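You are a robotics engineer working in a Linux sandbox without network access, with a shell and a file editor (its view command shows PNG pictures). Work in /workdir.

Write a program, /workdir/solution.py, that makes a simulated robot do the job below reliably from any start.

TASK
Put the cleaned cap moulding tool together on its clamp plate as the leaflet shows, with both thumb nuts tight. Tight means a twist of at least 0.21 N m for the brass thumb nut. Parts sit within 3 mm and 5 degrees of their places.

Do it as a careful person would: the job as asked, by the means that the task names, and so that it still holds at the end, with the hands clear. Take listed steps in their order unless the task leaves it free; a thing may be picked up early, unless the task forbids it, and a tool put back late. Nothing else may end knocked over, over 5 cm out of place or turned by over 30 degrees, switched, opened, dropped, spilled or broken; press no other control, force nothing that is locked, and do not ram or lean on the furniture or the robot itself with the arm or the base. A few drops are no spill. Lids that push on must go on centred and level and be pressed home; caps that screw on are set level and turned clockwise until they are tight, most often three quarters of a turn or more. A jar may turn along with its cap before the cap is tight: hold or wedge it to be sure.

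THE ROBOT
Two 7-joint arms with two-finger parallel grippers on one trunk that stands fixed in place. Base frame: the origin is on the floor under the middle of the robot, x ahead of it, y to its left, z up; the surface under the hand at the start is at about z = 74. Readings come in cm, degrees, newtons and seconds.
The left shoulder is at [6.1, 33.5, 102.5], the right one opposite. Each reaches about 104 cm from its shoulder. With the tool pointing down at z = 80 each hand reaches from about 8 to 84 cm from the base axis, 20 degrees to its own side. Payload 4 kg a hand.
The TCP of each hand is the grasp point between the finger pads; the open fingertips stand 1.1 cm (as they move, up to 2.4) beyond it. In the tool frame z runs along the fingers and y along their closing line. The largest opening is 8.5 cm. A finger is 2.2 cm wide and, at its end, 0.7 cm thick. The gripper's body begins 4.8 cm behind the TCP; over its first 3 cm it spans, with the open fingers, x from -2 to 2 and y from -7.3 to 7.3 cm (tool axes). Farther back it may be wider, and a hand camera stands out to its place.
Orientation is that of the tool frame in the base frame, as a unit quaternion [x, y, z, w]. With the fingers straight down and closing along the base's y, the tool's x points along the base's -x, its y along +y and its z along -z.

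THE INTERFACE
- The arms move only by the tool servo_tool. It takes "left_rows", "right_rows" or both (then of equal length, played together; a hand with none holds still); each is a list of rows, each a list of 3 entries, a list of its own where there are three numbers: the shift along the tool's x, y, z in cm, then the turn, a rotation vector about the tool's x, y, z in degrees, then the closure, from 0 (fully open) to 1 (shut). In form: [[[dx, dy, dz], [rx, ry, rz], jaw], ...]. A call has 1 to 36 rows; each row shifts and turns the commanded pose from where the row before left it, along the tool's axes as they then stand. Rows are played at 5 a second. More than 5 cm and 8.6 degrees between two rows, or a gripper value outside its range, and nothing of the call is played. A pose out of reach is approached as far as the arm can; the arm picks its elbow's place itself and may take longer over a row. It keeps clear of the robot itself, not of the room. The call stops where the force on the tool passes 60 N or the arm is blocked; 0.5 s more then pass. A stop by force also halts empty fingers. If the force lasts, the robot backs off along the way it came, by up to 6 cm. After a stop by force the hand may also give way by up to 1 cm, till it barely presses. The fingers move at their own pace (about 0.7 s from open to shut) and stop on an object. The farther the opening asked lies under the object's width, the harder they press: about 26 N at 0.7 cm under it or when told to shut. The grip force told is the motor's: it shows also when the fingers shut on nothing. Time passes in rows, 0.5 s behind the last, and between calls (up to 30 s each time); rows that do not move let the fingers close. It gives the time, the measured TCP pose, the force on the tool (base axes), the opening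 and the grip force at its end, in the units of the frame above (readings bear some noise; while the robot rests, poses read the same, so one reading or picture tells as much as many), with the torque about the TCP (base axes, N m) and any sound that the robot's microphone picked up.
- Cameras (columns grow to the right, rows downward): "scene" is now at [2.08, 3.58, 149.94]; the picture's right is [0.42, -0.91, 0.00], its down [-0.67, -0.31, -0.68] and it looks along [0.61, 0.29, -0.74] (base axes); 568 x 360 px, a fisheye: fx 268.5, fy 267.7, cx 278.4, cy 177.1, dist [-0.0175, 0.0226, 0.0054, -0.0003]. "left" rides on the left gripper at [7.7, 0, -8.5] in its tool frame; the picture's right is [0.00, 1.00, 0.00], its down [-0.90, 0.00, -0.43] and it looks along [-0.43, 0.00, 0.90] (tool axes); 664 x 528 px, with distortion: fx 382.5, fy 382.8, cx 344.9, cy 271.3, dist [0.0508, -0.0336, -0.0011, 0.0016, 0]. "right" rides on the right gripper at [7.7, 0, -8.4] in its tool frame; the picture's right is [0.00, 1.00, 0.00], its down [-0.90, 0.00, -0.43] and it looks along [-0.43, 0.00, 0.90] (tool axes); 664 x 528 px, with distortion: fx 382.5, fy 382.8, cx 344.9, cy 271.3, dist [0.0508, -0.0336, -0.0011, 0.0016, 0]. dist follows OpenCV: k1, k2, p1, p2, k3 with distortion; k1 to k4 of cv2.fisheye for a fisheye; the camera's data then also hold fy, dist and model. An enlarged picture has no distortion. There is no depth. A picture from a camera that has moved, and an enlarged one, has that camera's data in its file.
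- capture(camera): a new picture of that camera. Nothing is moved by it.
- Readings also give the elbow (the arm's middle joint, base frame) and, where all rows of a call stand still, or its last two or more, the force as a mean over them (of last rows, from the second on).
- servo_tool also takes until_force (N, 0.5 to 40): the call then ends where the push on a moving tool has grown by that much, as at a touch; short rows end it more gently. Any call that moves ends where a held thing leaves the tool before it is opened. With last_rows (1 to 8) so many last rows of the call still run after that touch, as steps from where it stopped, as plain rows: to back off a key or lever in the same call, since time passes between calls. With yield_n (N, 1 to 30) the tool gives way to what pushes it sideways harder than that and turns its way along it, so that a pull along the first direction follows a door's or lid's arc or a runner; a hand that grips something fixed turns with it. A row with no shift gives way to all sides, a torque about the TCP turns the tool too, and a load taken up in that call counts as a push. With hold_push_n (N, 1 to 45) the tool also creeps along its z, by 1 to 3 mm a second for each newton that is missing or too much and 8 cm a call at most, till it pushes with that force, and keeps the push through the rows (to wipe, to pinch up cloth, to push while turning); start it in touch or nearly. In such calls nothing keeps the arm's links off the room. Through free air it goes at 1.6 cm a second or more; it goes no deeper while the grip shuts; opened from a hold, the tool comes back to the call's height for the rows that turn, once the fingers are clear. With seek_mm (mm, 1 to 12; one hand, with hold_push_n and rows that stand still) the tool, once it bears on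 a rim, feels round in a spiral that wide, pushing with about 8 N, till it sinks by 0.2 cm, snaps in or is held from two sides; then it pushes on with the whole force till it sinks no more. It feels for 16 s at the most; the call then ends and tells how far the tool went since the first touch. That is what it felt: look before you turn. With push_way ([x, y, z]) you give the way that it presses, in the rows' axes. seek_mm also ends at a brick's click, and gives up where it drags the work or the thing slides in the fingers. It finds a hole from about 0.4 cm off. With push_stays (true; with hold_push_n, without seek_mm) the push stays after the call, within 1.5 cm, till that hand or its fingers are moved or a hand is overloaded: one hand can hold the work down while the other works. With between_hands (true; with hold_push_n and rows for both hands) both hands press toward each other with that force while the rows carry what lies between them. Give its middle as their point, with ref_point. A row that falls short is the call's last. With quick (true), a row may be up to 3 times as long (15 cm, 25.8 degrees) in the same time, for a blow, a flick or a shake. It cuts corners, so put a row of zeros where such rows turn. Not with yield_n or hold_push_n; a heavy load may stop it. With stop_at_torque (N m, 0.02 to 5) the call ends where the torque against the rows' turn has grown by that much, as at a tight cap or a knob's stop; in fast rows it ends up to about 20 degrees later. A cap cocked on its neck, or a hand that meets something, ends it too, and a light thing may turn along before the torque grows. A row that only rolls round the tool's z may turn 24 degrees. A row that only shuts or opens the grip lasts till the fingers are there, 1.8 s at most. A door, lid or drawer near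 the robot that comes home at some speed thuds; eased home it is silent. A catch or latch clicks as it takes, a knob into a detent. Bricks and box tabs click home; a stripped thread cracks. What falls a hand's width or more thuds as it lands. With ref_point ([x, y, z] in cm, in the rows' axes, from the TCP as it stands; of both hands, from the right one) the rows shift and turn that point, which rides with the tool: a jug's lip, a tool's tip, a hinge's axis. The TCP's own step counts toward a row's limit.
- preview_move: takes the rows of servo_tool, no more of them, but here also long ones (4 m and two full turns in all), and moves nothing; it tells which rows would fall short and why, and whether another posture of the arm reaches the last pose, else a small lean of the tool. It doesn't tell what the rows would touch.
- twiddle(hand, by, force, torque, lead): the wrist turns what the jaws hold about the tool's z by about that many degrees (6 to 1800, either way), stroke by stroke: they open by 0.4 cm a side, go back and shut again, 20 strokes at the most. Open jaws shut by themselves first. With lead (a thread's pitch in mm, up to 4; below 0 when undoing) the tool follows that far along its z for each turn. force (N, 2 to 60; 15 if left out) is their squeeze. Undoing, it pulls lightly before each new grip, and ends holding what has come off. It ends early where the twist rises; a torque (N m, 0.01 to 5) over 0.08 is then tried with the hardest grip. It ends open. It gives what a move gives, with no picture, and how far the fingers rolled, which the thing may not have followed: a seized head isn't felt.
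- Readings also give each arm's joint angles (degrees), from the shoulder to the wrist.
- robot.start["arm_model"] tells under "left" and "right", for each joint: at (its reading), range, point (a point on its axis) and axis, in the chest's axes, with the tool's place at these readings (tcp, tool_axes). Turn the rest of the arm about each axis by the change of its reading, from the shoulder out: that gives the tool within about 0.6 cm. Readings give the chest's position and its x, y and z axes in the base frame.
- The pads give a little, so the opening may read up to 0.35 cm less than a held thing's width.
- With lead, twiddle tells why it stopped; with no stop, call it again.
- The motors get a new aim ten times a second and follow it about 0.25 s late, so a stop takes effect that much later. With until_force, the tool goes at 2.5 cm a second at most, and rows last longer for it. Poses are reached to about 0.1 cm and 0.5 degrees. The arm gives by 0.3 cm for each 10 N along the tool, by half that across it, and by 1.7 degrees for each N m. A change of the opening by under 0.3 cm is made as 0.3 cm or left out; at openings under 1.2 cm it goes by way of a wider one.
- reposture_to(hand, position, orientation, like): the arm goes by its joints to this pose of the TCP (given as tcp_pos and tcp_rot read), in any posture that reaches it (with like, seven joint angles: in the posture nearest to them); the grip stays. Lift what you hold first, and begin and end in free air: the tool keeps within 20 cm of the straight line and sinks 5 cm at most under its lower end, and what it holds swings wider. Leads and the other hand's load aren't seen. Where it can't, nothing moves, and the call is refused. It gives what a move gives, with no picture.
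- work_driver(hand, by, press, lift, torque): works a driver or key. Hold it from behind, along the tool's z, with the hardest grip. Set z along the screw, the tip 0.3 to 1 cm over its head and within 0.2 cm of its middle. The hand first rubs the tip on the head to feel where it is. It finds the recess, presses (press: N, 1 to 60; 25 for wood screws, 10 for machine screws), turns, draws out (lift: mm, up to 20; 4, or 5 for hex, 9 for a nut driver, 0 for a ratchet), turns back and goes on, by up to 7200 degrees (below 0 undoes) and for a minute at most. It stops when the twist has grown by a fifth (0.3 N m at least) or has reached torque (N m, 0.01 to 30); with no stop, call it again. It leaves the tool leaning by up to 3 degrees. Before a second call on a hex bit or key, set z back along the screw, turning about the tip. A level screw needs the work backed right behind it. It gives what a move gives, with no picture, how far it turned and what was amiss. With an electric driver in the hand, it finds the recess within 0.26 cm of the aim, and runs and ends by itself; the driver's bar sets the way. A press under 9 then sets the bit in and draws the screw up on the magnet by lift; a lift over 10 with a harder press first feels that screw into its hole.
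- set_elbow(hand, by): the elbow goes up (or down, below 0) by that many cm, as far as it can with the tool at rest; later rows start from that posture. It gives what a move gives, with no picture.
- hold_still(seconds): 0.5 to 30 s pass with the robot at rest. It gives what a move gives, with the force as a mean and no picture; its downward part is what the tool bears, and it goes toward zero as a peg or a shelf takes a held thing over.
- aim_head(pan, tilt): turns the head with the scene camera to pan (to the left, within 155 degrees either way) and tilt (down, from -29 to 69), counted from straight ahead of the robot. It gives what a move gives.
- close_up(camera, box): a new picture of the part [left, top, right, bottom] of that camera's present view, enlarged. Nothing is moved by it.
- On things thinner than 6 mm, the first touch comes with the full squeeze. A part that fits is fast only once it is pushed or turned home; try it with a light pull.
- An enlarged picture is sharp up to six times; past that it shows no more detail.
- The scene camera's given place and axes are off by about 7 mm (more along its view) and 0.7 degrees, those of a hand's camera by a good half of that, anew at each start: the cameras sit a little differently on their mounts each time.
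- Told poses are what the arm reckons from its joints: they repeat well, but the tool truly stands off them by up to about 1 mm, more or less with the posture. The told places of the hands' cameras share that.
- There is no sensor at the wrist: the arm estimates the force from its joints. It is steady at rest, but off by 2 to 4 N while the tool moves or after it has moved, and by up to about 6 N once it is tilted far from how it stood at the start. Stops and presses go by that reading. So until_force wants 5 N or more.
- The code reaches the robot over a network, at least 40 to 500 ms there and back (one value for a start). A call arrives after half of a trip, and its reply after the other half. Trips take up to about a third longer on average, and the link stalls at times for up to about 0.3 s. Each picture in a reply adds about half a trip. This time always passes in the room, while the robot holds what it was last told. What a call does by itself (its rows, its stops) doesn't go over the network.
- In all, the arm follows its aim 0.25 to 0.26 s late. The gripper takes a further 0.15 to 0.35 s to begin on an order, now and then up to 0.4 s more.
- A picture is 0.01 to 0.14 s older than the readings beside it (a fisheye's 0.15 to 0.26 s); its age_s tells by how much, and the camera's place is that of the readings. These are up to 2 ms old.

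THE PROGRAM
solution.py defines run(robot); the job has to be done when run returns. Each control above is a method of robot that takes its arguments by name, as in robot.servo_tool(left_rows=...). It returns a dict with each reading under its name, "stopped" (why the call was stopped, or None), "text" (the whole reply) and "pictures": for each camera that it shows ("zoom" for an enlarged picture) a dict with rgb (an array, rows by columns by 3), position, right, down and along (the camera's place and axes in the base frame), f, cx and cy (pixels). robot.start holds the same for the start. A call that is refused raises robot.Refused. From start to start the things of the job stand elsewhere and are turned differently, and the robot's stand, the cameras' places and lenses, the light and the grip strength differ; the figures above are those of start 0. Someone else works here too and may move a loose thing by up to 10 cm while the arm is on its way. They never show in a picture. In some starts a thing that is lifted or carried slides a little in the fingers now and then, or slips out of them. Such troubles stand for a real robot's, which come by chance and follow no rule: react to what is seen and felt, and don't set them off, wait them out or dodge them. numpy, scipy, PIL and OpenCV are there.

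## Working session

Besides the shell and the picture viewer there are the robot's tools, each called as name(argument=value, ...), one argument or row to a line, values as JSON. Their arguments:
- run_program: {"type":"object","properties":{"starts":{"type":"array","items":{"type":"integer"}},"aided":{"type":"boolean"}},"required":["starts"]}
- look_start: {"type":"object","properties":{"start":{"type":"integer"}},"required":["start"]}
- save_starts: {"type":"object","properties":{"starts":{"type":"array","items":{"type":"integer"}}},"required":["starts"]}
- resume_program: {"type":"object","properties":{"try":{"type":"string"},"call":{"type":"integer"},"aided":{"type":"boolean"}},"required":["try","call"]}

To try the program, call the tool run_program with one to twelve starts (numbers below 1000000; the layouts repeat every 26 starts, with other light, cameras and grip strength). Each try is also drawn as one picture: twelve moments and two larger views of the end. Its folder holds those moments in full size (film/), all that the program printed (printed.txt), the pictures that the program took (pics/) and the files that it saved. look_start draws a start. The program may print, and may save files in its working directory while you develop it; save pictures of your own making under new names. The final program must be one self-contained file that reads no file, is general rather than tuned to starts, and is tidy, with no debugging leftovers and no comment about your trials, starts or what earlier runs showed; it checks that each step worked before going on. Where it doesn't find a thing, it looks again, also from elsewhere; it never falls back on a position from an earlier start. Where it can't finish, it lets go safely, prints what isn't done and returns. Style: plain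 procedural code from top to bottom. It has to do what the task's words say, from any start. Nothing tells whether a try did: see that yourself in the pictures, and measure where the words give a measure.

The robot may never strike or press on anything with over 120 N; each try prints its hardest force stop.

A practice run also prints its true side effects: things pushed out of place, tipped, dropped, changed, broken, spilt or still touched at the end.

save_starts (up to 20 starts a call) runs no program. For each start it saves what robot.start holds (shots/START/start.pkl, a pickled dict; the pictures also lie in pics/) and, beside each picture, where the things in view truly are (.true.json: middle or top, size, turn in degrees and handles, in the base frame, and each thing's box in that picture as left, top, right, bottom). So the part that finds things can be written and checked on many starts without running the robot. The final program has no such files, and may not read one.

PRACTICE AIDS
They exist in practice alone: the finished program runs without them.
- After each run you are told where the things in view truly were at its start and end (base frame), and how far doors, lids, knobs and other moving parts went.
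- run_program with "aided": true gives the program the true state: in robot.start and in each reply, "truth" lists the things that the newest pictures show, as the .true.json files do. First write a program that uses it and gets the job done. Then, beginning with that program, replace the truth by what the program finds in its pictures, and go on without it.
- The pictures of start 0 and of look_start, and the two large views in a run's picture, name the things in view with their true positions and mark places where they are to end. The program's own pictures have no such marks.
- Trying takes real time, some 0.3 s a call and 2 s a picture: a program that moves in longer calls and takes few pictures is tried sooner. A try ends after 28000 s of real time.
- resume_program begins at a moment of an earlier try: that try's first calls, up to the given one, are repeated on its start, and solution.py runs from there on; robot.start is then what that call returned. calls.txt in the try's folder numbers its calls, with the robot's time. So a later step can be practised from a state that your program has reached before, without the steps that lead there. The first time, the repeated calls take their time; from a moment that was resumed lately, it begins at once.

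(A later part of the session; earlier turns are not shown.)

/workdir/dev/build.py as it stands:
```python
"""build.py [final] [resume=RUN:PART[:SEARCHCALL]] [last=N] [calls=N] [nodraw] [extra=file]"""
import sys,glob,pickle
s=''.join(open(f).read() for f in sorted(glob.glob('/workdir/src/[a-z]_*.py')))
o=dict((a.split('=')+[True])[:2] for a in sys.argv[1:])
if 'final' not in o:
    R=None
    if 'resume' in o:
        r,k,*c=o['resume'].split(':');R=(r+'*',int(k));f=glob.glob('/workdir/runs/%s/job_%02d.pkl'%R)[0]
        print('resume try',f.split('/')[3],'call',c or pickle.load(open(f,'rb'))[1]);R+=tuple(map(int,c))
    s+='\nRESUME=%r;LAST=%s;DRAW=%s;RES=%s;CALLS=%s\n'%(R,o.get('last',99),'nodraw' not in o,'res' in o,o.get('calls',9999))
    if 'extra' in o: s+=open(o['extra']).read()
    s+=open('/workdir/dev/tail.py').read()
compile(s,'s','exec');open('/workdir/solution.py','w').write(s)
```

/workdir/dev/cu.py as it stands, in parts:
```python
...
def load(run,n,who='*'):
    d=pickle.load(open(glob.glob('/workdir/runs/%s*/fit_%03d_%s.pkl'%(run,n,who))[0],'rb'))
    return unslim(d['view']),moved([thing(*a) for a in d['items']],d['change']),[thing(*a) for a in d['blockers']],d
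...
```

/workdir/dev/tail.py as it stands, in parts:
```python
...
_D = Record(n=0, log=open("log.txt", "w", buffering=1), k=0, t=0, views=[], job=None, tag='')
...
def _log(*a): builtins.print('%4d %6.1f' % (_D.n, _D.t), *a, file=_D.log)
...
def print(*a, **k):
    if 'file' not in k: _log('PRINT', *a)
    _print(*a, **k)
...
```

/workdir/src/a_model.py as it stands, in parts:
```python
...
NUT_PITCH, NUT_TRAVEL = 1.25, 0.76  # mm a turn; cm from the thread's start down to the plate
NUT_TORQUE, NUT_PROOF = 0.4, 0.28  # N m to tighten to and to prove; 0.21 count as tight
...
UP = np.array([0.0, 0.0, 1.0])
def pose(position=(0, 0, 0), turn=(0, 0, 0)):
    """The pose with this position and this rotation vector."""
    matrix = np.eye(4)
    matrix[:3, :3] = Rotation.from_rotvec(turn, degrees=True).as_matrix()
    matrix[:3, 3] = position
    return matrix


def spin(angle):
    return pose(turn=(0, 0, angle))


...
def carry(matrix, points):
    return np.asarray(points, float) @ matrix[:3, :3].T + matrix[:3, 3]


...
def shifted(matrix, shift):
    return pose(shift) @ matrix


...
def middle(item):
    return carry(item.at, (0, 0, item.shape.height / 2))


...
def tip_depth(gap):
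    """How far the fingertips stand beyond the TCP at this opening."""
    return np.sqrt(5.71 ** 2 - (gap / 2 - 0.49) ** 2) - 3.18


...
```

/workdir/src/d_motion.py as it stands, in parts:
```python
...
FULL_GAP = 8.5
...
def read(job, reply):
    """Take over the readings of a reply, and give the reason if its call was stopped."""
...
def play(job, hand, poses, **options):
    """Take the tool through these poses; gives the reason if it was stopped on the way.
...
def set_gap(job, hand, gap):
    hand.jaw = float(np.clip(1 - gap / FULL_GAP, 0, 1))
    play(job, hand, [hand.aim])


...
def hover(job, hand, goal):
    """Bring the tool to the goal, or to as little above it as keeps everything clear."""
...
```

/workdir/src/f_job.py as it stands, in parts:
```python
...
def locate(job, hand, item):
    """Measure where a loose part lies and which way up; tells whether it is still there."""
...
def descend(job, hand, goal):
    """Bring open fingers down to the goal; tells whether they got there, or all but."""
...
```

View /workdir/runs/023_start18/film.png

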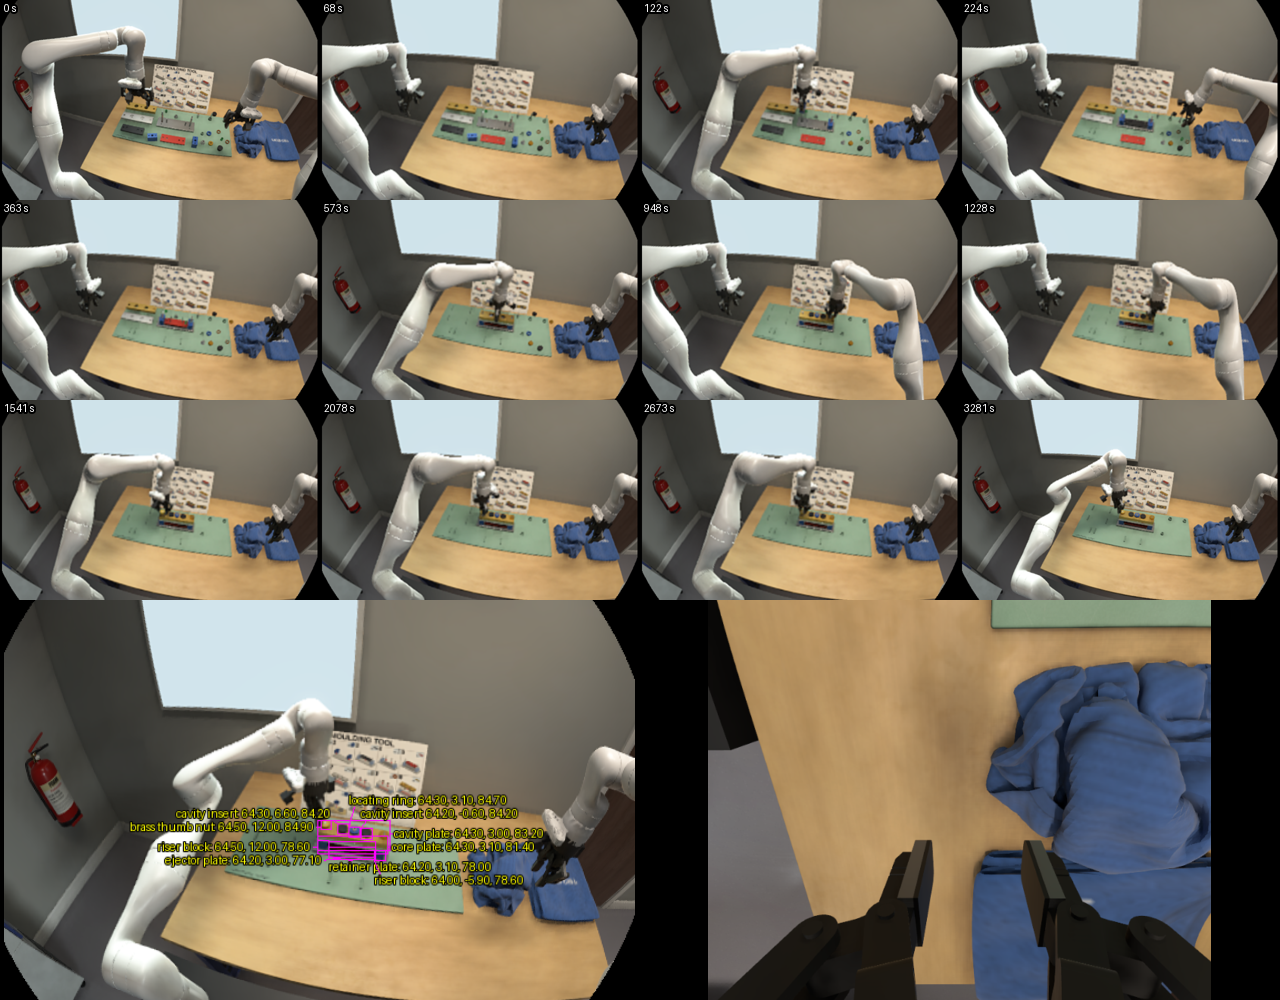

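```bash
cd /workdir; grep -v "  fit " runs/023_start18/log.txt | tail -12 | sed 's/  */ /g' | cut -c1-250; tail -12 runs/023_start18/calls.txt; python - <<'E'
import json,glob,pickle,numpy as np
np.set_printoptions(suppress=True,precision=2,linewidth=150)
for f in sorted(glob.glob('/workdir/runs/023_start18/fit_*locate.pkl'))[-26::2]:
    d=pickle.load(open(f,'rb'));T=d['view']['tool'];print(f[-18:],T[:3,3],T[:3,2],T[:3,0],d['view']['gap'])
E
```

```text
 829 3229.7 PRINT Trying again: the fingers met something beside the thumb nut.
 832 3232.5 SEAT thumb nut 0.05620037129205002
 832 3232.5 PICK thumb nut [64.4 12.04 85.04] lean 0 left cost 0.6 k1.5 t0 [268.3 0. ] -> [ 64.4 12. 87.4 163.3 -0. 0. ]
 838 3247.3 PRINT Trying again: the fingers met something beside the thumb nut.
 841 3249.8 SEAT thumb nut 0.006347990764027145
 841 3249.8 PICK thumb nut [64.41 12.06 85. ] lean 0 left cost 0.7 k1.5 t0 [283.2 0. ] -> [ 64.4 12.1 87.4 163.2 -0. 0. ]
 847 3264.5 PRINT Trying again: the fingers met something beside the thumb nut.
 850 3267.3 SEAT thumb nut -0.005516310182130724
 850 3267.3 PICK thumb nut [64.41 12.09 84.99] lean 0 left cost 0.9 k1.5 t0 [163.1 -0. ] -> [ 64.4 12.1 87.5 163.1 -0. 0. ]
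 856 3279.5 PRINT Trying again: the fingers met something beside the thumb nut.
 856 3279.5 PRINT Stopped: the thumb nut could not be fitted. Not fitted: thumb nut.
 857 3280.6 end cpu 273
846 3259.6 s servo_tool
847 3264.5 s servo_tool
848 3266.2 s servo_tool
849 3267.3 s servo_tool
850 3267.5 s close_up
851 3274.9 s servo_tool
852 3276.0 s servo_tool
853 3276.2 s close_up
854 3277.7 s servo_tool
855 3278.6 s servo_tool
856 3279.5 s servo_tool
857 3280.6 s servo_tool
fit_184_locate.pkl [63.06 28.56 83.15] [-0.  0. -1.] [ 0. -1. -0.] 6.61
fit_214_locate.pkl [70.08  3.89 83.54] [ 0.18 -0.   -0.98] [0.98 0.   0.18] 2.75
fit_243_locate.pkl [ 63.63 -26.44  82.73] [ 0.    0.17 -0.98] [-0.    0.98  0.17] 3.77
fit_273_locate.pkl [ 72.99 -11.67  84.58] [ 0.12  0.12 -0.99] [0.7  0.69 0.17] 2.55
fit_301_locate.pkl [ 78.92 -23.71  81.92] [ 0.17  0.04 -0.99] [0.95 0.26 0.17] 4.44
fit_329_locate.pkl [ 74.77 -36.29  81.4 ] [-0. -0. -1.] [ 0.  1. -0.] 3.92
fit_515_locate.pkl [ 53.43 -19.78  82.61] [ 0.  0. -1.] [ 0. -1.  0.] 4.0
fit_668_locate.pkl [64.32 12.15 91.82] [ 0. -0. -1.] [-0.02 -1.    0.  ] 4.0
fit_772_locate.pkl [64.33 12.3  89.52] [ 0.01  0.   -1.  ] [-0.64  0.77 -0.01] 4.03
fit_790_locate.pkl [64.31 12.29 90.09] [ 0.01  0.   -1.  ] [-0.64  0.77 -0.01] 4.0
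fit_808_locate.pkl [64.3  12.27 90.5 ] [ 0.01  0.   -1.  ] [-0.64  0.77 -0.01] 4.0
fit_826_locate.pkl [64.24 12.42 90.9 ] [ 0.01  0.   -1.  ] [-0.64  0.77 -0.01] 4.0
fit_844_locate.pkl [63.57 13.16 90.61] [ 0.01 -0.   -1.  ] [-0.61  0.79 -0.01] 4.0
```

View /workdir/runs/023_start18/film/11_3281s.png

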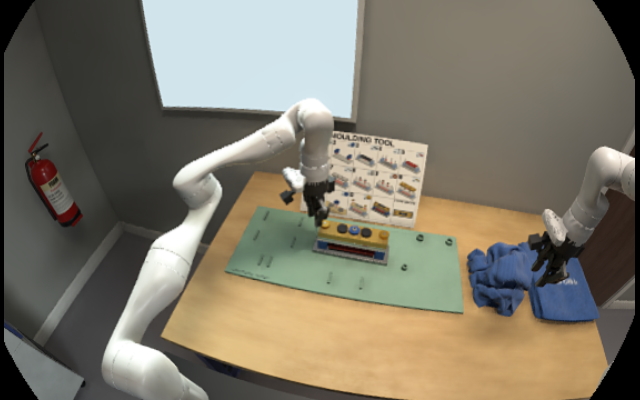

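```bash
cd /workdir; cp -r src /tmp/src_bak_023; cat > dev/nuty.py <<'E'

# dev: true nut angle against twist, on the bare stud
STEPS = [("thumb nut", (9,), 9.0, 10.7)]
def _yaw(job, hand):
    p = job.robot.close_up(camera=hand.name, box=[245, 200, 445, 400])
    t = p.get('truth', []); t = t.get('things', []) if isinstance(t, dict) else t
    return [(x.get('yaw'), x.get('centre')[2]) for x in t if 'nut' in x.get('name', '') and abs(x['centre'][2] - 85) < 2]
def screw_down(job, hand, seat):
    job.last_seen["thumb nut"], hand.held = middle(hand.held), None
    _log('X engaged', _yaw(job, hand))
    j7 = lambda: _D.reply[hand.name + '_joint angles'][6]
    job.robot.hold_still(seconds=0.5); first = j7()
    for _ in range(5):
        stopped = read(job, job.robot.twiddle(hand=hand.name, by=1800, force=20, lead=NUT_PITCH, torque=NUT_TORQUE))
        hand.aim, hand.jaw, now = hand.tool, 1 - hand.gap / FULL_GAP, j7()
        _log('X twiddled', stopped, 'j7', first, now, _yaw(job, hand))
        if stopped: break
        place = carry(job.assembly[0].at @ seat, UP * (NUT_TRAVEL + tip_depth(hand.width)))
        descend(job, hand, shifted(hand.aim, place - hand.aim[:3, 3]))
    play(job, hand, [hand.aim @ spin(a) for a in np.linspace(0, hand.side * (first - now), 16)[1:]])
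    _log('X back j7', j7())
    place = carry(job.assembly[0].at @ seat, UP * (0.25 + tip_depth(hand.width)))
    descend(job, hand, shifted(hand.aim, place - hand.aim[:3, 3]))
    total = [0]
    def series(tag, angles, pic):
        for a in angles:
            total[0] += a
            r = job.robot.servo_tool(**{hand.name + '_rows': [[[0, 0, 0], [0, 0, a / 2], hand.jaw]] * 2})
            read(job, r)
            _log('X', tag, total[0], 'Mz', r[hand.name + '_moment'][2], 'grip', r[hand.name + '_grasp_force'], hand.gap, _yaw(job, hand) if pic else '')
        hand.aim = hand.tool
    series('free', [-5] * 3 + [5] * 3, False)
    set_gap(job, hand, 0)
    series('tight', [0] + [5] * 12, True)
    set_gap(job, hand, 4.0); series('open', [0, 5], True)
    set_gap(job, hand, 0)
    series('undo', [-6] * 16, True)
    series('redo', [6] * 18, True)
    set_gap(job, hand, 4.0); series('open', [0, 5], True)
    hover(job, hand, hand.aim @ pose(-5 * UP))
E
python dev/build.py extra=dev/nuty.py nodraw calls=200
```

```text
(no output)
```

run_program(
  starts=[14,16,17,18],
  aided=true,
)

```text
start 14: the program ran to its end; ended at 413 s after 173 calls; force stops 0; side effects: none; picture: runs/024_start14/film.png
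truly, at the start (base frame, cm): ejector plate middle [53.7, 28.5, 76.5], turned -90.0 degrees; retainer plate middle [52.2, 3.0, 76.4], turned -90.0 degrees; core plate middle [63.2, 28.5, 76.8], turned -90.0 degrees; cavity plate middle [73.0, 28.5, 77.0], turned -90.0 degrees; riser block middle [53.1, 14.8, 77.2], turned 38.0 degrees; ejector pin middle [74.0, -19.9, 78.4], turned -90.0 degrees; return spring middle [76.2, 0.4, 76.3], turned 112.0 degrees; core insert middle [67.2, -14.5, 76.2], turned -90.0 degrees; stripper ring middle [65.5, -19.9, 75.6], turned -139.0 degrees; cavity insert middle [60.4, -19.9, 76.2], turned -90.0 degrees; riser block middle [53.7, -11.5, 77.2], turned 157.0 degrees; ejector pin middle [74.0, -30.7, 78.4], turned -90.0 degrees; return spring middle [63.1, -27.2, 76.3], turned 52.0 degrees; core insert middle [50.8, -26.2, 76.2], turned -32.0 degrees; stripper ring middle [79.0, -37.2, 74.4], turned -89.0 degrees; cavity insert middle [81.6, -21.7, 75.0], turned -20.0 degrees
truly, at the end (base frame, cm): ejector plate middle [53.7, 28.5, 76.5], turned -90.0 degrees; retainer plate middle [52.2, 3.0, 76.4], turned -90.0 degrees; core plate middle [63.2, 28.5, 76.8], turned -90.0 degrees; cavity plate middle [73.0, 28.5, 77.0], turned -90.0 degrees; riser block middle [53.1, 14.8, 77.2], turned 38.0 degrees; cavity insert middle [60.4, -19.9, 76.2], turned -90.0 degrees; riser block middle [53.7, -11.5, 77.2], turned 157.0 degrees; core insert middle [50.8, -26.2, 76.2], turned -32.0 degrees; cavity insert middle [81.6, -21.7, 75.0], turned -20.0 degrees; locating ring middle [67.9, -26.1, 75.7], turned 137.0 degrees; brass thumb nut middle [64.2, 12.0, 84.9], turned -89.0 degrees; brass thumb nut middle [72.6, -37.7, 74.8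], turned 93.0 degrees; blue t-shirt middle [59.3, -47.1, 78.6], its own corners (two of the hem, then the upper outer ends) [[63.6, -37.3, 74.2], [61.8, -40.5, 74.1], [55.4, -37.4, 77.1], [56.8, -37.5, 74.4]], the middle of its top edge [57.2, -52.9, 81.9], 12% lying open; folded blue t-shirt middle [63.1, -74.9, 76.9], turned -89.0 degrees; folded blue t-shirt middle [64.8, -74.4, 74.9], turned -91.0 degrees
The tool is assembled and both thumb nuts are tight.

start 16: the program ran to its end; ended at 397 s after 185 calls; force stops 0; side effects: none; picture: runs/024_start16/film.png
truly, at the start (base frame, cm): ejector plate middle [53.7, 28.5, 76.5], turned -90.0 degrees; retainer plate middle [52.2, 3.0, 76.4], turned -90.0 degrees; core plate middle [63.2, 28.5, 76.8], turned -90.0 degrees; cavity plate middle [73.0, 28.5, 77.0], turned -90.0 degrees; riser block middle [50.8, 15.6, 77.2], turned -44.0 degrees; ejector pin middle [74.0, -19.9, 78.4], turned -90.0 degrees; return spring middle [76.3, 11.2, 76.3], turned -24.0 degrees; core insert middle [70.8, -7.0, 76.2], turned 74.0 degrees; stripper ring middle [67.2, -25.3, 75.6], turned -90.0 degrees; cavity insert middle [60.4, -19.9, 76.2], turned -90.0 degrees; riser block middle [54.6, -11.4, 77.2], turned 142.0 degrees; ejector pin middle [74.0, -30.7, 78.4], turned -90.0 degrees; return spring middle [71.4, -24.5, 76.3], turned 37.0 degrees; core insert middle [67.2, -19.9, 76.2], turned -90.0 degrees; stripper ring middle [65.7, -33.3, 75.6], turned 168.0 degrees; cavity insert middle [58.8, -31.6, 76.2], turned 151.0 degrees
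truly, at the end (base frame, cm): ejector plate middle [53.7, 28.5, 76.5], turned -90.0 degrees; retainer plate middle [52.2, 3.0, 76.4], turned -90.0 degrees; core plate middle [63.2, 28.5, 76.8], turned -90.0 degrees; cavity plate middle [73.0, 28.5, 77.0], turned -90.0 degrees; riser block middle [50.8, 15.6, 77.2], turned -44.0 degrees; return spring middle [76.3, 11.2, 76.3], turned -24.0 degrees; cavity insert middle [60.4, -19.9, 76.2], turned -90.0 degrees; riser block middle [54.6, -11.4, 77.2], turned 142.0 degrees; stripper ring middle [65.7, -33.3, 75.6], turned 168.0 degrees; cavity insert middle [58.8, -31.6, 76.2], turned 151.0 degrees; locating ring middle [55.3, -24.9, 75.7], turned 89.0 degrees; brass thumb nut middle [64.2, 12.0, 84.9], turned -102.0 degrees; brass thumb nut middle [48.1, -30.5, 75.9], turned 95.0 degrees; blue t-shirt middle [59.3, -47.1, 78.6], its own corners (two of the hem, then the upper outer ends) [[63.6, -37.3, 74.2], [61.8, -40.5, 74.1], [55.4, -37.4, 77.1], [56.8, -37.5, 74.4]], the middle of its top edge [57.2, -52.9, 81.9], 12% lying open; folded blue t-shirt middle [63.1, -74.9, 76.9], turned -89.0 degrees; folded blue t-shirt middle [64.8, -74.4, 74.9], turned -91.0 degrees
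The tool is assembled and both thumb nuts are tight.

start 17: the program ran to its end; ended at 399 s after 173 calls; force stops 0; side effects: none; picture: runs/024_start17/film.png
truly, at the start (base frame, cm): ejector plate middle [53.7, 28.5, 76.5], turned -90.0 degrees; retainer plate middle [52.2, 3.0, 76.4], turned -90.0 degrees; core plate middle [63.2, 28.5, 76.8], turned -90.0 degrees; cavity plate middle [73.0, 28.5, 77.0], turned -90.0 degrees; riser block middle [52.2, 15.8, 77.2], turned -90.0 degrees; ejector pin middle [74.0, -19.9, 78.4], turned -90.0 degrees; return spring middle [60.4, -11.1, 76.3], turned -9.0 degrees; core insert middle [75.0, -7.0, 76.2], turned 73.0 degrees; stripper ring middle [70.1, -25.3, 75.6], turned 2.0 degrees; cavity insert middle [58.9, -23.8, 76.2], turned -120.0 degrees; riser block middle [52.0, -13.2, 77.2], turned -40.0 degrees; ejector pin middle [74.0, -30.7, 78.4], turned -90.0 degrees; return spring middle [74.0, -25.3, 76.3], turned -90.0 degrees; core insert middle [68.7, -18.3, 76.2], turned -170.0 degrees; stripper ring middle [82.2, -42.4, 74.4], turned 131.0 degrees; cavity insert middle [83.5, -26.1, 75.0], turned 40.0 degrees
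truly, at the end (base frame, cm): ejector plate middle [53.7, 28.5, 76.5], turned -90.0 degrees; retainer plate middle [52.2, 3.0, 76.4], turned -90.0 degrees; core plate middle [63.2, 28.5, 76.8], turned -90.0 degrees; cavity plate middle [73.0, 28.5, 77.0], turned -90.0 degrees; riser block middle [52.2, 15.8, 77.2], turned -90.0 degrees; stripper ring middle [70.1, -25.3, 75.6], turned 2.0 degrees; cavity insert middle [58.9, -23.8, 76.2], turned -120.0 degrees; riser block middle [52.0, -13.2, 77.2], turned -40.0 degrees; ejector pin middle [74.0, -30.7, 78.4], turned -90.0 degrees; core insert middle [68.7, -18.3, 76.2], turned -170.0 degrees; stripper ring middle [82.2, -42.4, 74.4], turned 131.0 degrees; cavity insert middle [83.5, -26.1, 75.0], turned 40.0 degrees; locating ring middle [53.0, -24.9, 75.7], turned 108.0 degrees; brass thumb nut middle [64.2, 12.0, 84.9], turned -90.0 degrees; brass thumb nut middle [50.3, -30.9, 75.9], turned 90.0 degrees; blue t-shirt middle [59.3, -47.1, 78.6], its own corners (two of the hem, then the upper outer ends) [[63.6, -37.3, 74.2], [61.7, -40.5, 74.1], [55.3, -37.4, 77.1], [56.7, -37.5, 74.4]], the middle of its top edge [57.2, -53.0, 81.9], 12% lying open
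The tool is assembled and both thumb nuts are tight.

start 18: the program ran to its end; ended at 371 s after 173 calls; force stops 0; side effects: none; picture: runs/024_start18/film.png
truly, at the start (base frame, cm): ejector plate middle [53.7, 28.5, 76.5], turned -90.0 degrees; retainer plate middle [52.2, 3.0, 76.4], turned -90.0 degrees; core plate middle [63.2, 28.5, 76.8], turned -90.0 degrees; cavity plate middle [73.0, 28.5, 77.0], turned -90.0 degrees; riser block middle [50.6, 15.0, 77.2], turned 16.0 degrees; ejector pin middle [74.0, -19.9, 78.4], turned -90.0 degrees; return spring middle [74.3, 11.1, 76.3], turned 66.0 degrees; core insert middle [71.1, 3.8, 76.2], turned -13.0 degrees; stripper ring middle [63.7, -25.6, 75.6], turned 176.0 degrees; cavity insert middle [50.7, -25.7, 76.2], turned 172.0 degrees; riser block middle [52.2, -9.8, 77.2], turned -90.0 degrees; ejector pin middle [74.0, -30.7, 78.4], turned -90.0 degrees; return spring middle [57.7, -27.3, 76.3], turned -174.0 degrees; core insert middle [53.7, -15.1, 76.2], turned -19.0 degrees; stripper ring middle [56.5, -31.2, 75.6], turned -168.0 degrees; cavity insert middle [79.8, -23.5, 75.0], turned 162.0 degrees
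truly, at the end (base frame, cm): ejector plate middle [53.7, 28.5, 76.5], turned -90.0 degrees; retainer plate middle [52.2, 3.0, 76.4], turned -90.0 degrees; core plate middle [63.2, 28.5, 76.8], turned -90.0 degrees; cavity plate middle [73.0, 28.5, 77.0], turned -90.0 degrees; riser block middle [50.6, 15.0, 77.2], turned 16.0 degrees; return spring middle [74.3, 11.1, 76.3], turned 66.0 degrees; cavity insert middle [50.7, -25.7, 76.2], turned 172.0 degrees; riser block middle [52.2, -9.8, 77.2], turned -90.0 degrees; core insert middle [53.7, -15.1, 76.2], turned -19.0 degrees; stripper ring middle [56.5, -31.2, 75.6], turned -168.0 degrees; cavity insert middle [79.8, -23.5, 75.0], turned 162.0 degrees; locating ring middle [61.2, -18.9, 75.7], turned 41.0 degrees; brass thumb nut middle [64.2, 12.0, 84.9], turned -90.0 degrees; brass thumb nut middle [74.9, -36.3, 74.8], turned -55.0 degrees; blue t-shirt middle [59.3, -47.1, 78.6], its own corners (two of the hem, then the upper outer ends) [[63.6, -37.3, 74.2], [61.7, -40.5, 74.1], [55.3, -37.4, 77.1], [56.7, -37.5, 74.4]], the middle of its top edge [57.2, -53.0, 81.9], 12% lying open; folded blue t-shirt middle [63.1, -74.9, 76.9], turned -89.0 degrees
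The tool is assembled and both thumb nuts are tight.
```

```bash
cd /workdir; for s in 14 16 17 18; do echo; echo "== $s"; grep -E " X |twiddle |Error|ERR" runs/024_start$s/log.txt | sed 's/  */ /g' | sed -E "s/twiddle \{[^}]*\} STOP/TW/; s/the twist at the wrist rose to the torque asked for/T/g; s/\| F \[[^]]*\] M \[[^]]*\]//" | awk '$4~/free|tight|undo|redo|open/{if($4!=l){printf "\n%s grip %s:", $4,$9; l=$4}; y=$11; gsub(/[\[(,]/,"",y); printf " %s:%s/%s", $5,$7,y; next} {print ""; printf "%s", substr($0,1,150)}'; done
```

```text
== 14

 48 97.4 X engaged [(-89.0, 85.7)]
 50 161.7 TW  z [64.2, 12.1, 87.11] gap 4.4 | fingers rolled: 830.0 / strokes: 6
 51 161.7 X twiddled None j7 66.6 162.5 [(160.0, 85.4)]
 53 223.5 TW  z [64.16, 12.08, 87.12] gap 4.4 | fingers rolled: 720.0 / strokes: 5
 54 223.5 X twiddled None j7 66.6 161.9 [(161.0, 85.2)]
 56 292.3 TW T  z [64.2, 12.0, 87.14] gap 4.44 | fingers rolled: 618.0 / strokes: 6 / stopped: T
 57 292.3 X twiddled T j7 66.6 42.9 [(-89.0, 84.9)]
 58 296.8 X back j7 64.0
free grip 0.1: -5:0.13/ -10:0.15/ -15:-0.03/ -10:0.08/ -5:0.05/ 0:-0.02/
tight grip 42.6: 0:0.0/-89.0 5:0.31/-90.0 10:0.38/-90.0 15:0.18/-89.0 20:0.2/-90.0 25:0.9/-90.0 30:0.76/-90.0 35:0.42/-90.0 40:0.35/-90.0 45:0.35/-90.0 50:0.47/-90.0 55:0.39/-90.0 60:0.18/-89.0
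open grip 0.1: 60:0.14/-89.0 65:0.08/-89.0
undo grip 42.8: 59:-0.36/-84.0 53:-0.1/-78.0 47:-0.08/-72.0 41:-0.02/-65.0 35:0.1/-59.0 29:0.21/-53.0 23:0.26/-47.0 17:0.19/-41.0 11:0.23/-35.0 5:0.0/-29.0 -1:0.11/-23.0 -7:0.12/-17.0 -13:-0.07/-11.0 -19:0.18/-5.0 -25:0.23/1.0 -31:0.06/7.0
redo grip 42.6: -25:0.15/1.0 -19:-0.01/-5.0 -13:0.15/-11.0 -7:0.11/-17.0 -1:-0.03/-23.0 5:0.12/-29.0 11:0.12/-35.0 17:0.06/-41.0 23:0.18/-47.0 29:0.12/-53.0 35:0.21/-59.0 41:0.3/-65.0 47:0.3/-71.0 53:0.27/-77.0 59:0.44/-82.0 65:0.44/-88.0 71:0.99/-90.0 77:0.79/-90.0
open grip 0.0: 77:0.22/-89.0 82:0.29/-89.0
== 16

 60 114.2 X engaged [(-102.0, 85.7)]
 62 178.0 TW  z [64.18, 12.16, 87.09] gap 4.32 | fingers rolled: 830.0 / strokes: 6
 63 178.0 X twiddled None j7 59.0 160.9 [(138.0, 85.4)]
 65 238.7 TW  z [64.19, 12.21, 87.16] gap 4.12 | fingers rolled: 720.0 / strokes: 5
 66 238.7 X twiddled None j7 59.0 162.4 [(137.0, 85.2)]
 68 305.0 TW T  z [64.25, 12.17, 87.23] gap 4.15 | fingers rolled: 586.0 / strokes: 6 / stopped: T
 69 305.0 X twiddled T j7 59.0 14.3 [(-102.0, 84.9)]
 70 308.9 X back j7 54.1
free grip 0.0: -5:0.03/ -10:-0.01/ -15:0.02/ -10:0.0/ -5:-0.03/ 0:-0.07/
tight grip 30.0: 0:0.01/-102.0 5:0.49/-102.0 10:0.33/-102.0 15:0.39/-102.0 20:0.34/-102.0 25:0.21/-102.0 30:0.13/-102.0 35:-0.03/-102.0 40:-0.18/-102.0 45:0.32/-102.0 50:0.45/-102.0 55:0.33/-102.0 60:0.29/-102.0
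open grip 0.1: 60:-0.13/-102.0 65:0.04/-102.0
undo grip 29.9: 59:-0.07/-102.0 53:-0.04/-102.0 47:0.17/-102.0 41:-0.3/-99.0 35:-0.26/-93.0 29:-0.22/-87.0 23:-0.13/-81.0 17:0.0/-75.0 11:-0.16/-69.0 5:-0.14/-63.0 -1:-0.11/-57.0 -7:-0.04/-51.0 -13:-0.05/-45.0 -19:-0.01/-39.0 -25:0.05/-33.0 -31:-0.04/-27.0
redo grip 29.7: -25:0.08/-33.0 -19:0.18/-39.0 -13:0.04/-45.0 -7:-0.04/-51.0 -1:0.02/-57.0 5:0.08/-63.0 11:0.03/-69.0 17:0.0/-75.0 23:0.06/-80.0 29:-0.01/-86.0 35:0.19/-92.0 41:0.25/-98.0 47:0.51/-102.0 53:0.44/-102.0 59:0.42/-102.0 65:0.13/-102.0 71:0.01/-102.0 77:0.0/-102.0
open grip 0.1: 77:-0.04/-102.0 82:-0.11/-102.0
== 17

 48 95.1 X engaged [(-90.0, 85.7)]
 50 158.2 TW  z [64.24, 12.0, 87.03] gap 4.4 | fingers rolled: 830.0 / strokes: 6
 51 158.2 X twiddled None j7 61.4 160.9 [(160.0, 85.4)]
 53 219.1 TW  z [64.19, 12.02, 87.06] gap 4.44 | fingers rolled: 720.0 / strokes: 5
 54 219.1 X twiddled None j7 61.4 161.1 [(161.0, 85.2)]
 56 287.7 TW T  z [64.14, 12.08, 87.23] gap 4.44 | fingers rolled: 618.0 / strokes: 6 / stopped: T
 57 287.7 X twiddled T j7 61.4 42.9 [(-90.0, 84.9)]
 58 292.0 X back j7 59.5
free grip 0.2: -5:-0.19/ -10:-0.16/ -15:-0.17/ -10:-0.09/ -5:-0.05/ 0:-0.04/
tight grip 27.0: 0:-0.05/-90.0 5:0.01/-90.0 10:0.08/-90.0 15:-0.04/-90.0 20:0.0/-90.0 25:0.19/-90.0 30:0.43/-90.0 35:0.24/-90.0 40:0.24/-90.0 45:0.21/-90.0 50:0.13/-90.0 55:0.01/-90.0 60:0.07/-90.0
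open grip 0.1: 60:0.02/-90.0 65:-0.12/-90.0
undo grip 26.9: 59:-0.43/-85.0 53:-0.23/-79.0 47:-0.17/-73.0 41:-0.17/-67.0 35:-0.08/-60.0 29:-0.26/-55.0 23:-0.07/-46.0 17:-0.08/-40.0 11:-0.1/-33.0 5:-0.05/-27.0 -1:0.01/-21.0 -7:-0.05/-15.0 -13:-0.1/-9.0 -19:-0.13/-3.0 -25:-0.19/3.0 -31:-0.12/9.0
redo grip 26.6: -25:-0.12/3.0 -19:-0.16/-2.0 -13:-0.07/-8.0 -7:-0.1/-14.0 -1:-0.13/-20.0 5:-0.07/-26.0 11:-0.16/-32.0 17:-0.05/-38.0 23:-0.04/-44.0 29:-0.05/-50.0 35:-0.04/-56.0 41:-0.05/-62.0 47:-0.02/-68.0 53:-0.01/-73.0 59:0.13/-79.0 65:0.26/-85.0 71:0.28/-90.0 77:0.4/-90.0
open grip 0.0: 77:-0.1/-90.0 82:-0.11/-90.0
== 18

 48 87.3 X engaged [(-90.0, 85.7)]
 50 150.2 TW  z [64.12, 12.05, 87.14] gap 4.41 | fingers rolled: 830.0 / strokes: 6
 51 150.2 X twiddled None j7 55.5 161.0 [(161.0, 85.4)]
 53 211.0 TW  z [64.12, 12.04, 87.17] gap 4.44 | fingers rolled: 720.0 / strokes: 5
 54 211.0 X twiddled None j7 55.5 161.4 [(163.0, 85.2)]
 56 278.6 TW T  z [64.14, 12.01, 87.15] gap 4.35 | fingers rolled: 637.0 / strokes: 6 / stopped: T
 57 278.6 X twiddled T j7 55.5 44.9 [(-90.0, 84.9)]
 58 282.6 X back j7 54.3
free grip 0.0: -5:-0.12/ -10:-0.02/ -15:0.03/ -10:0.05/ -5:0.01/ 0:-0.01/
tight grip 25.1: 0:0.0/-90.0 5:0.24/-90.0 10:0.15/-90.0 15:0.02/-90.0 20:-0.01/-90.0 25:0.0/-90.0 30:-0.1/-90.0 35:0.43/-90.0 40:0.38/-90.0 45:0.24/-90.0 50:0.16/-90.0 55:0.19/-90.0 60:-0.01/-90.0
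open grip 0.1: 60:-0.06/-90.0 65:-0.18/-90.0
undo grip 24.8: 59:-0.31/-89.0 53:-0.13/-89.0 47:0.01/-89.0 41:0.08/-89.0 35:-0.03/-90.0 29:-0.43/-89.0 23:-0.24/-83.0 17:-0.24/-77.0 11:-0.15/-70.0 5:-0.06/-64.0 -1:0.04/-58.0 -7:-0.03/-52.0 -13:0.02/-46.0 -19:-0.01/-40.0 -25:-0.14/-34.0 -31:-0.08/-28.0
redo grip 24.4: -25:-0.02/-34.0 -19:-0.01/-40.0 -13:0.06/-46.0 -7:0.08/-52.0 -1:-0.02/-58.0 5:0.0/-64.0 11:0.17/-69.0 17:0.28/-75.0 23:0.26/-80.0 29:0.44/-86.0 35:0.43/-90.0 41:0.35/-90.0 47:0.15/-90.0 53:0.08/-90.0 59:0.06/-90.0 65:0.06/-90.0 71:-0.07/-90.0 77:0.27/-90.0
open grip 0.0: 77:-0.01/-90.0 82:0.04/-90.0
```

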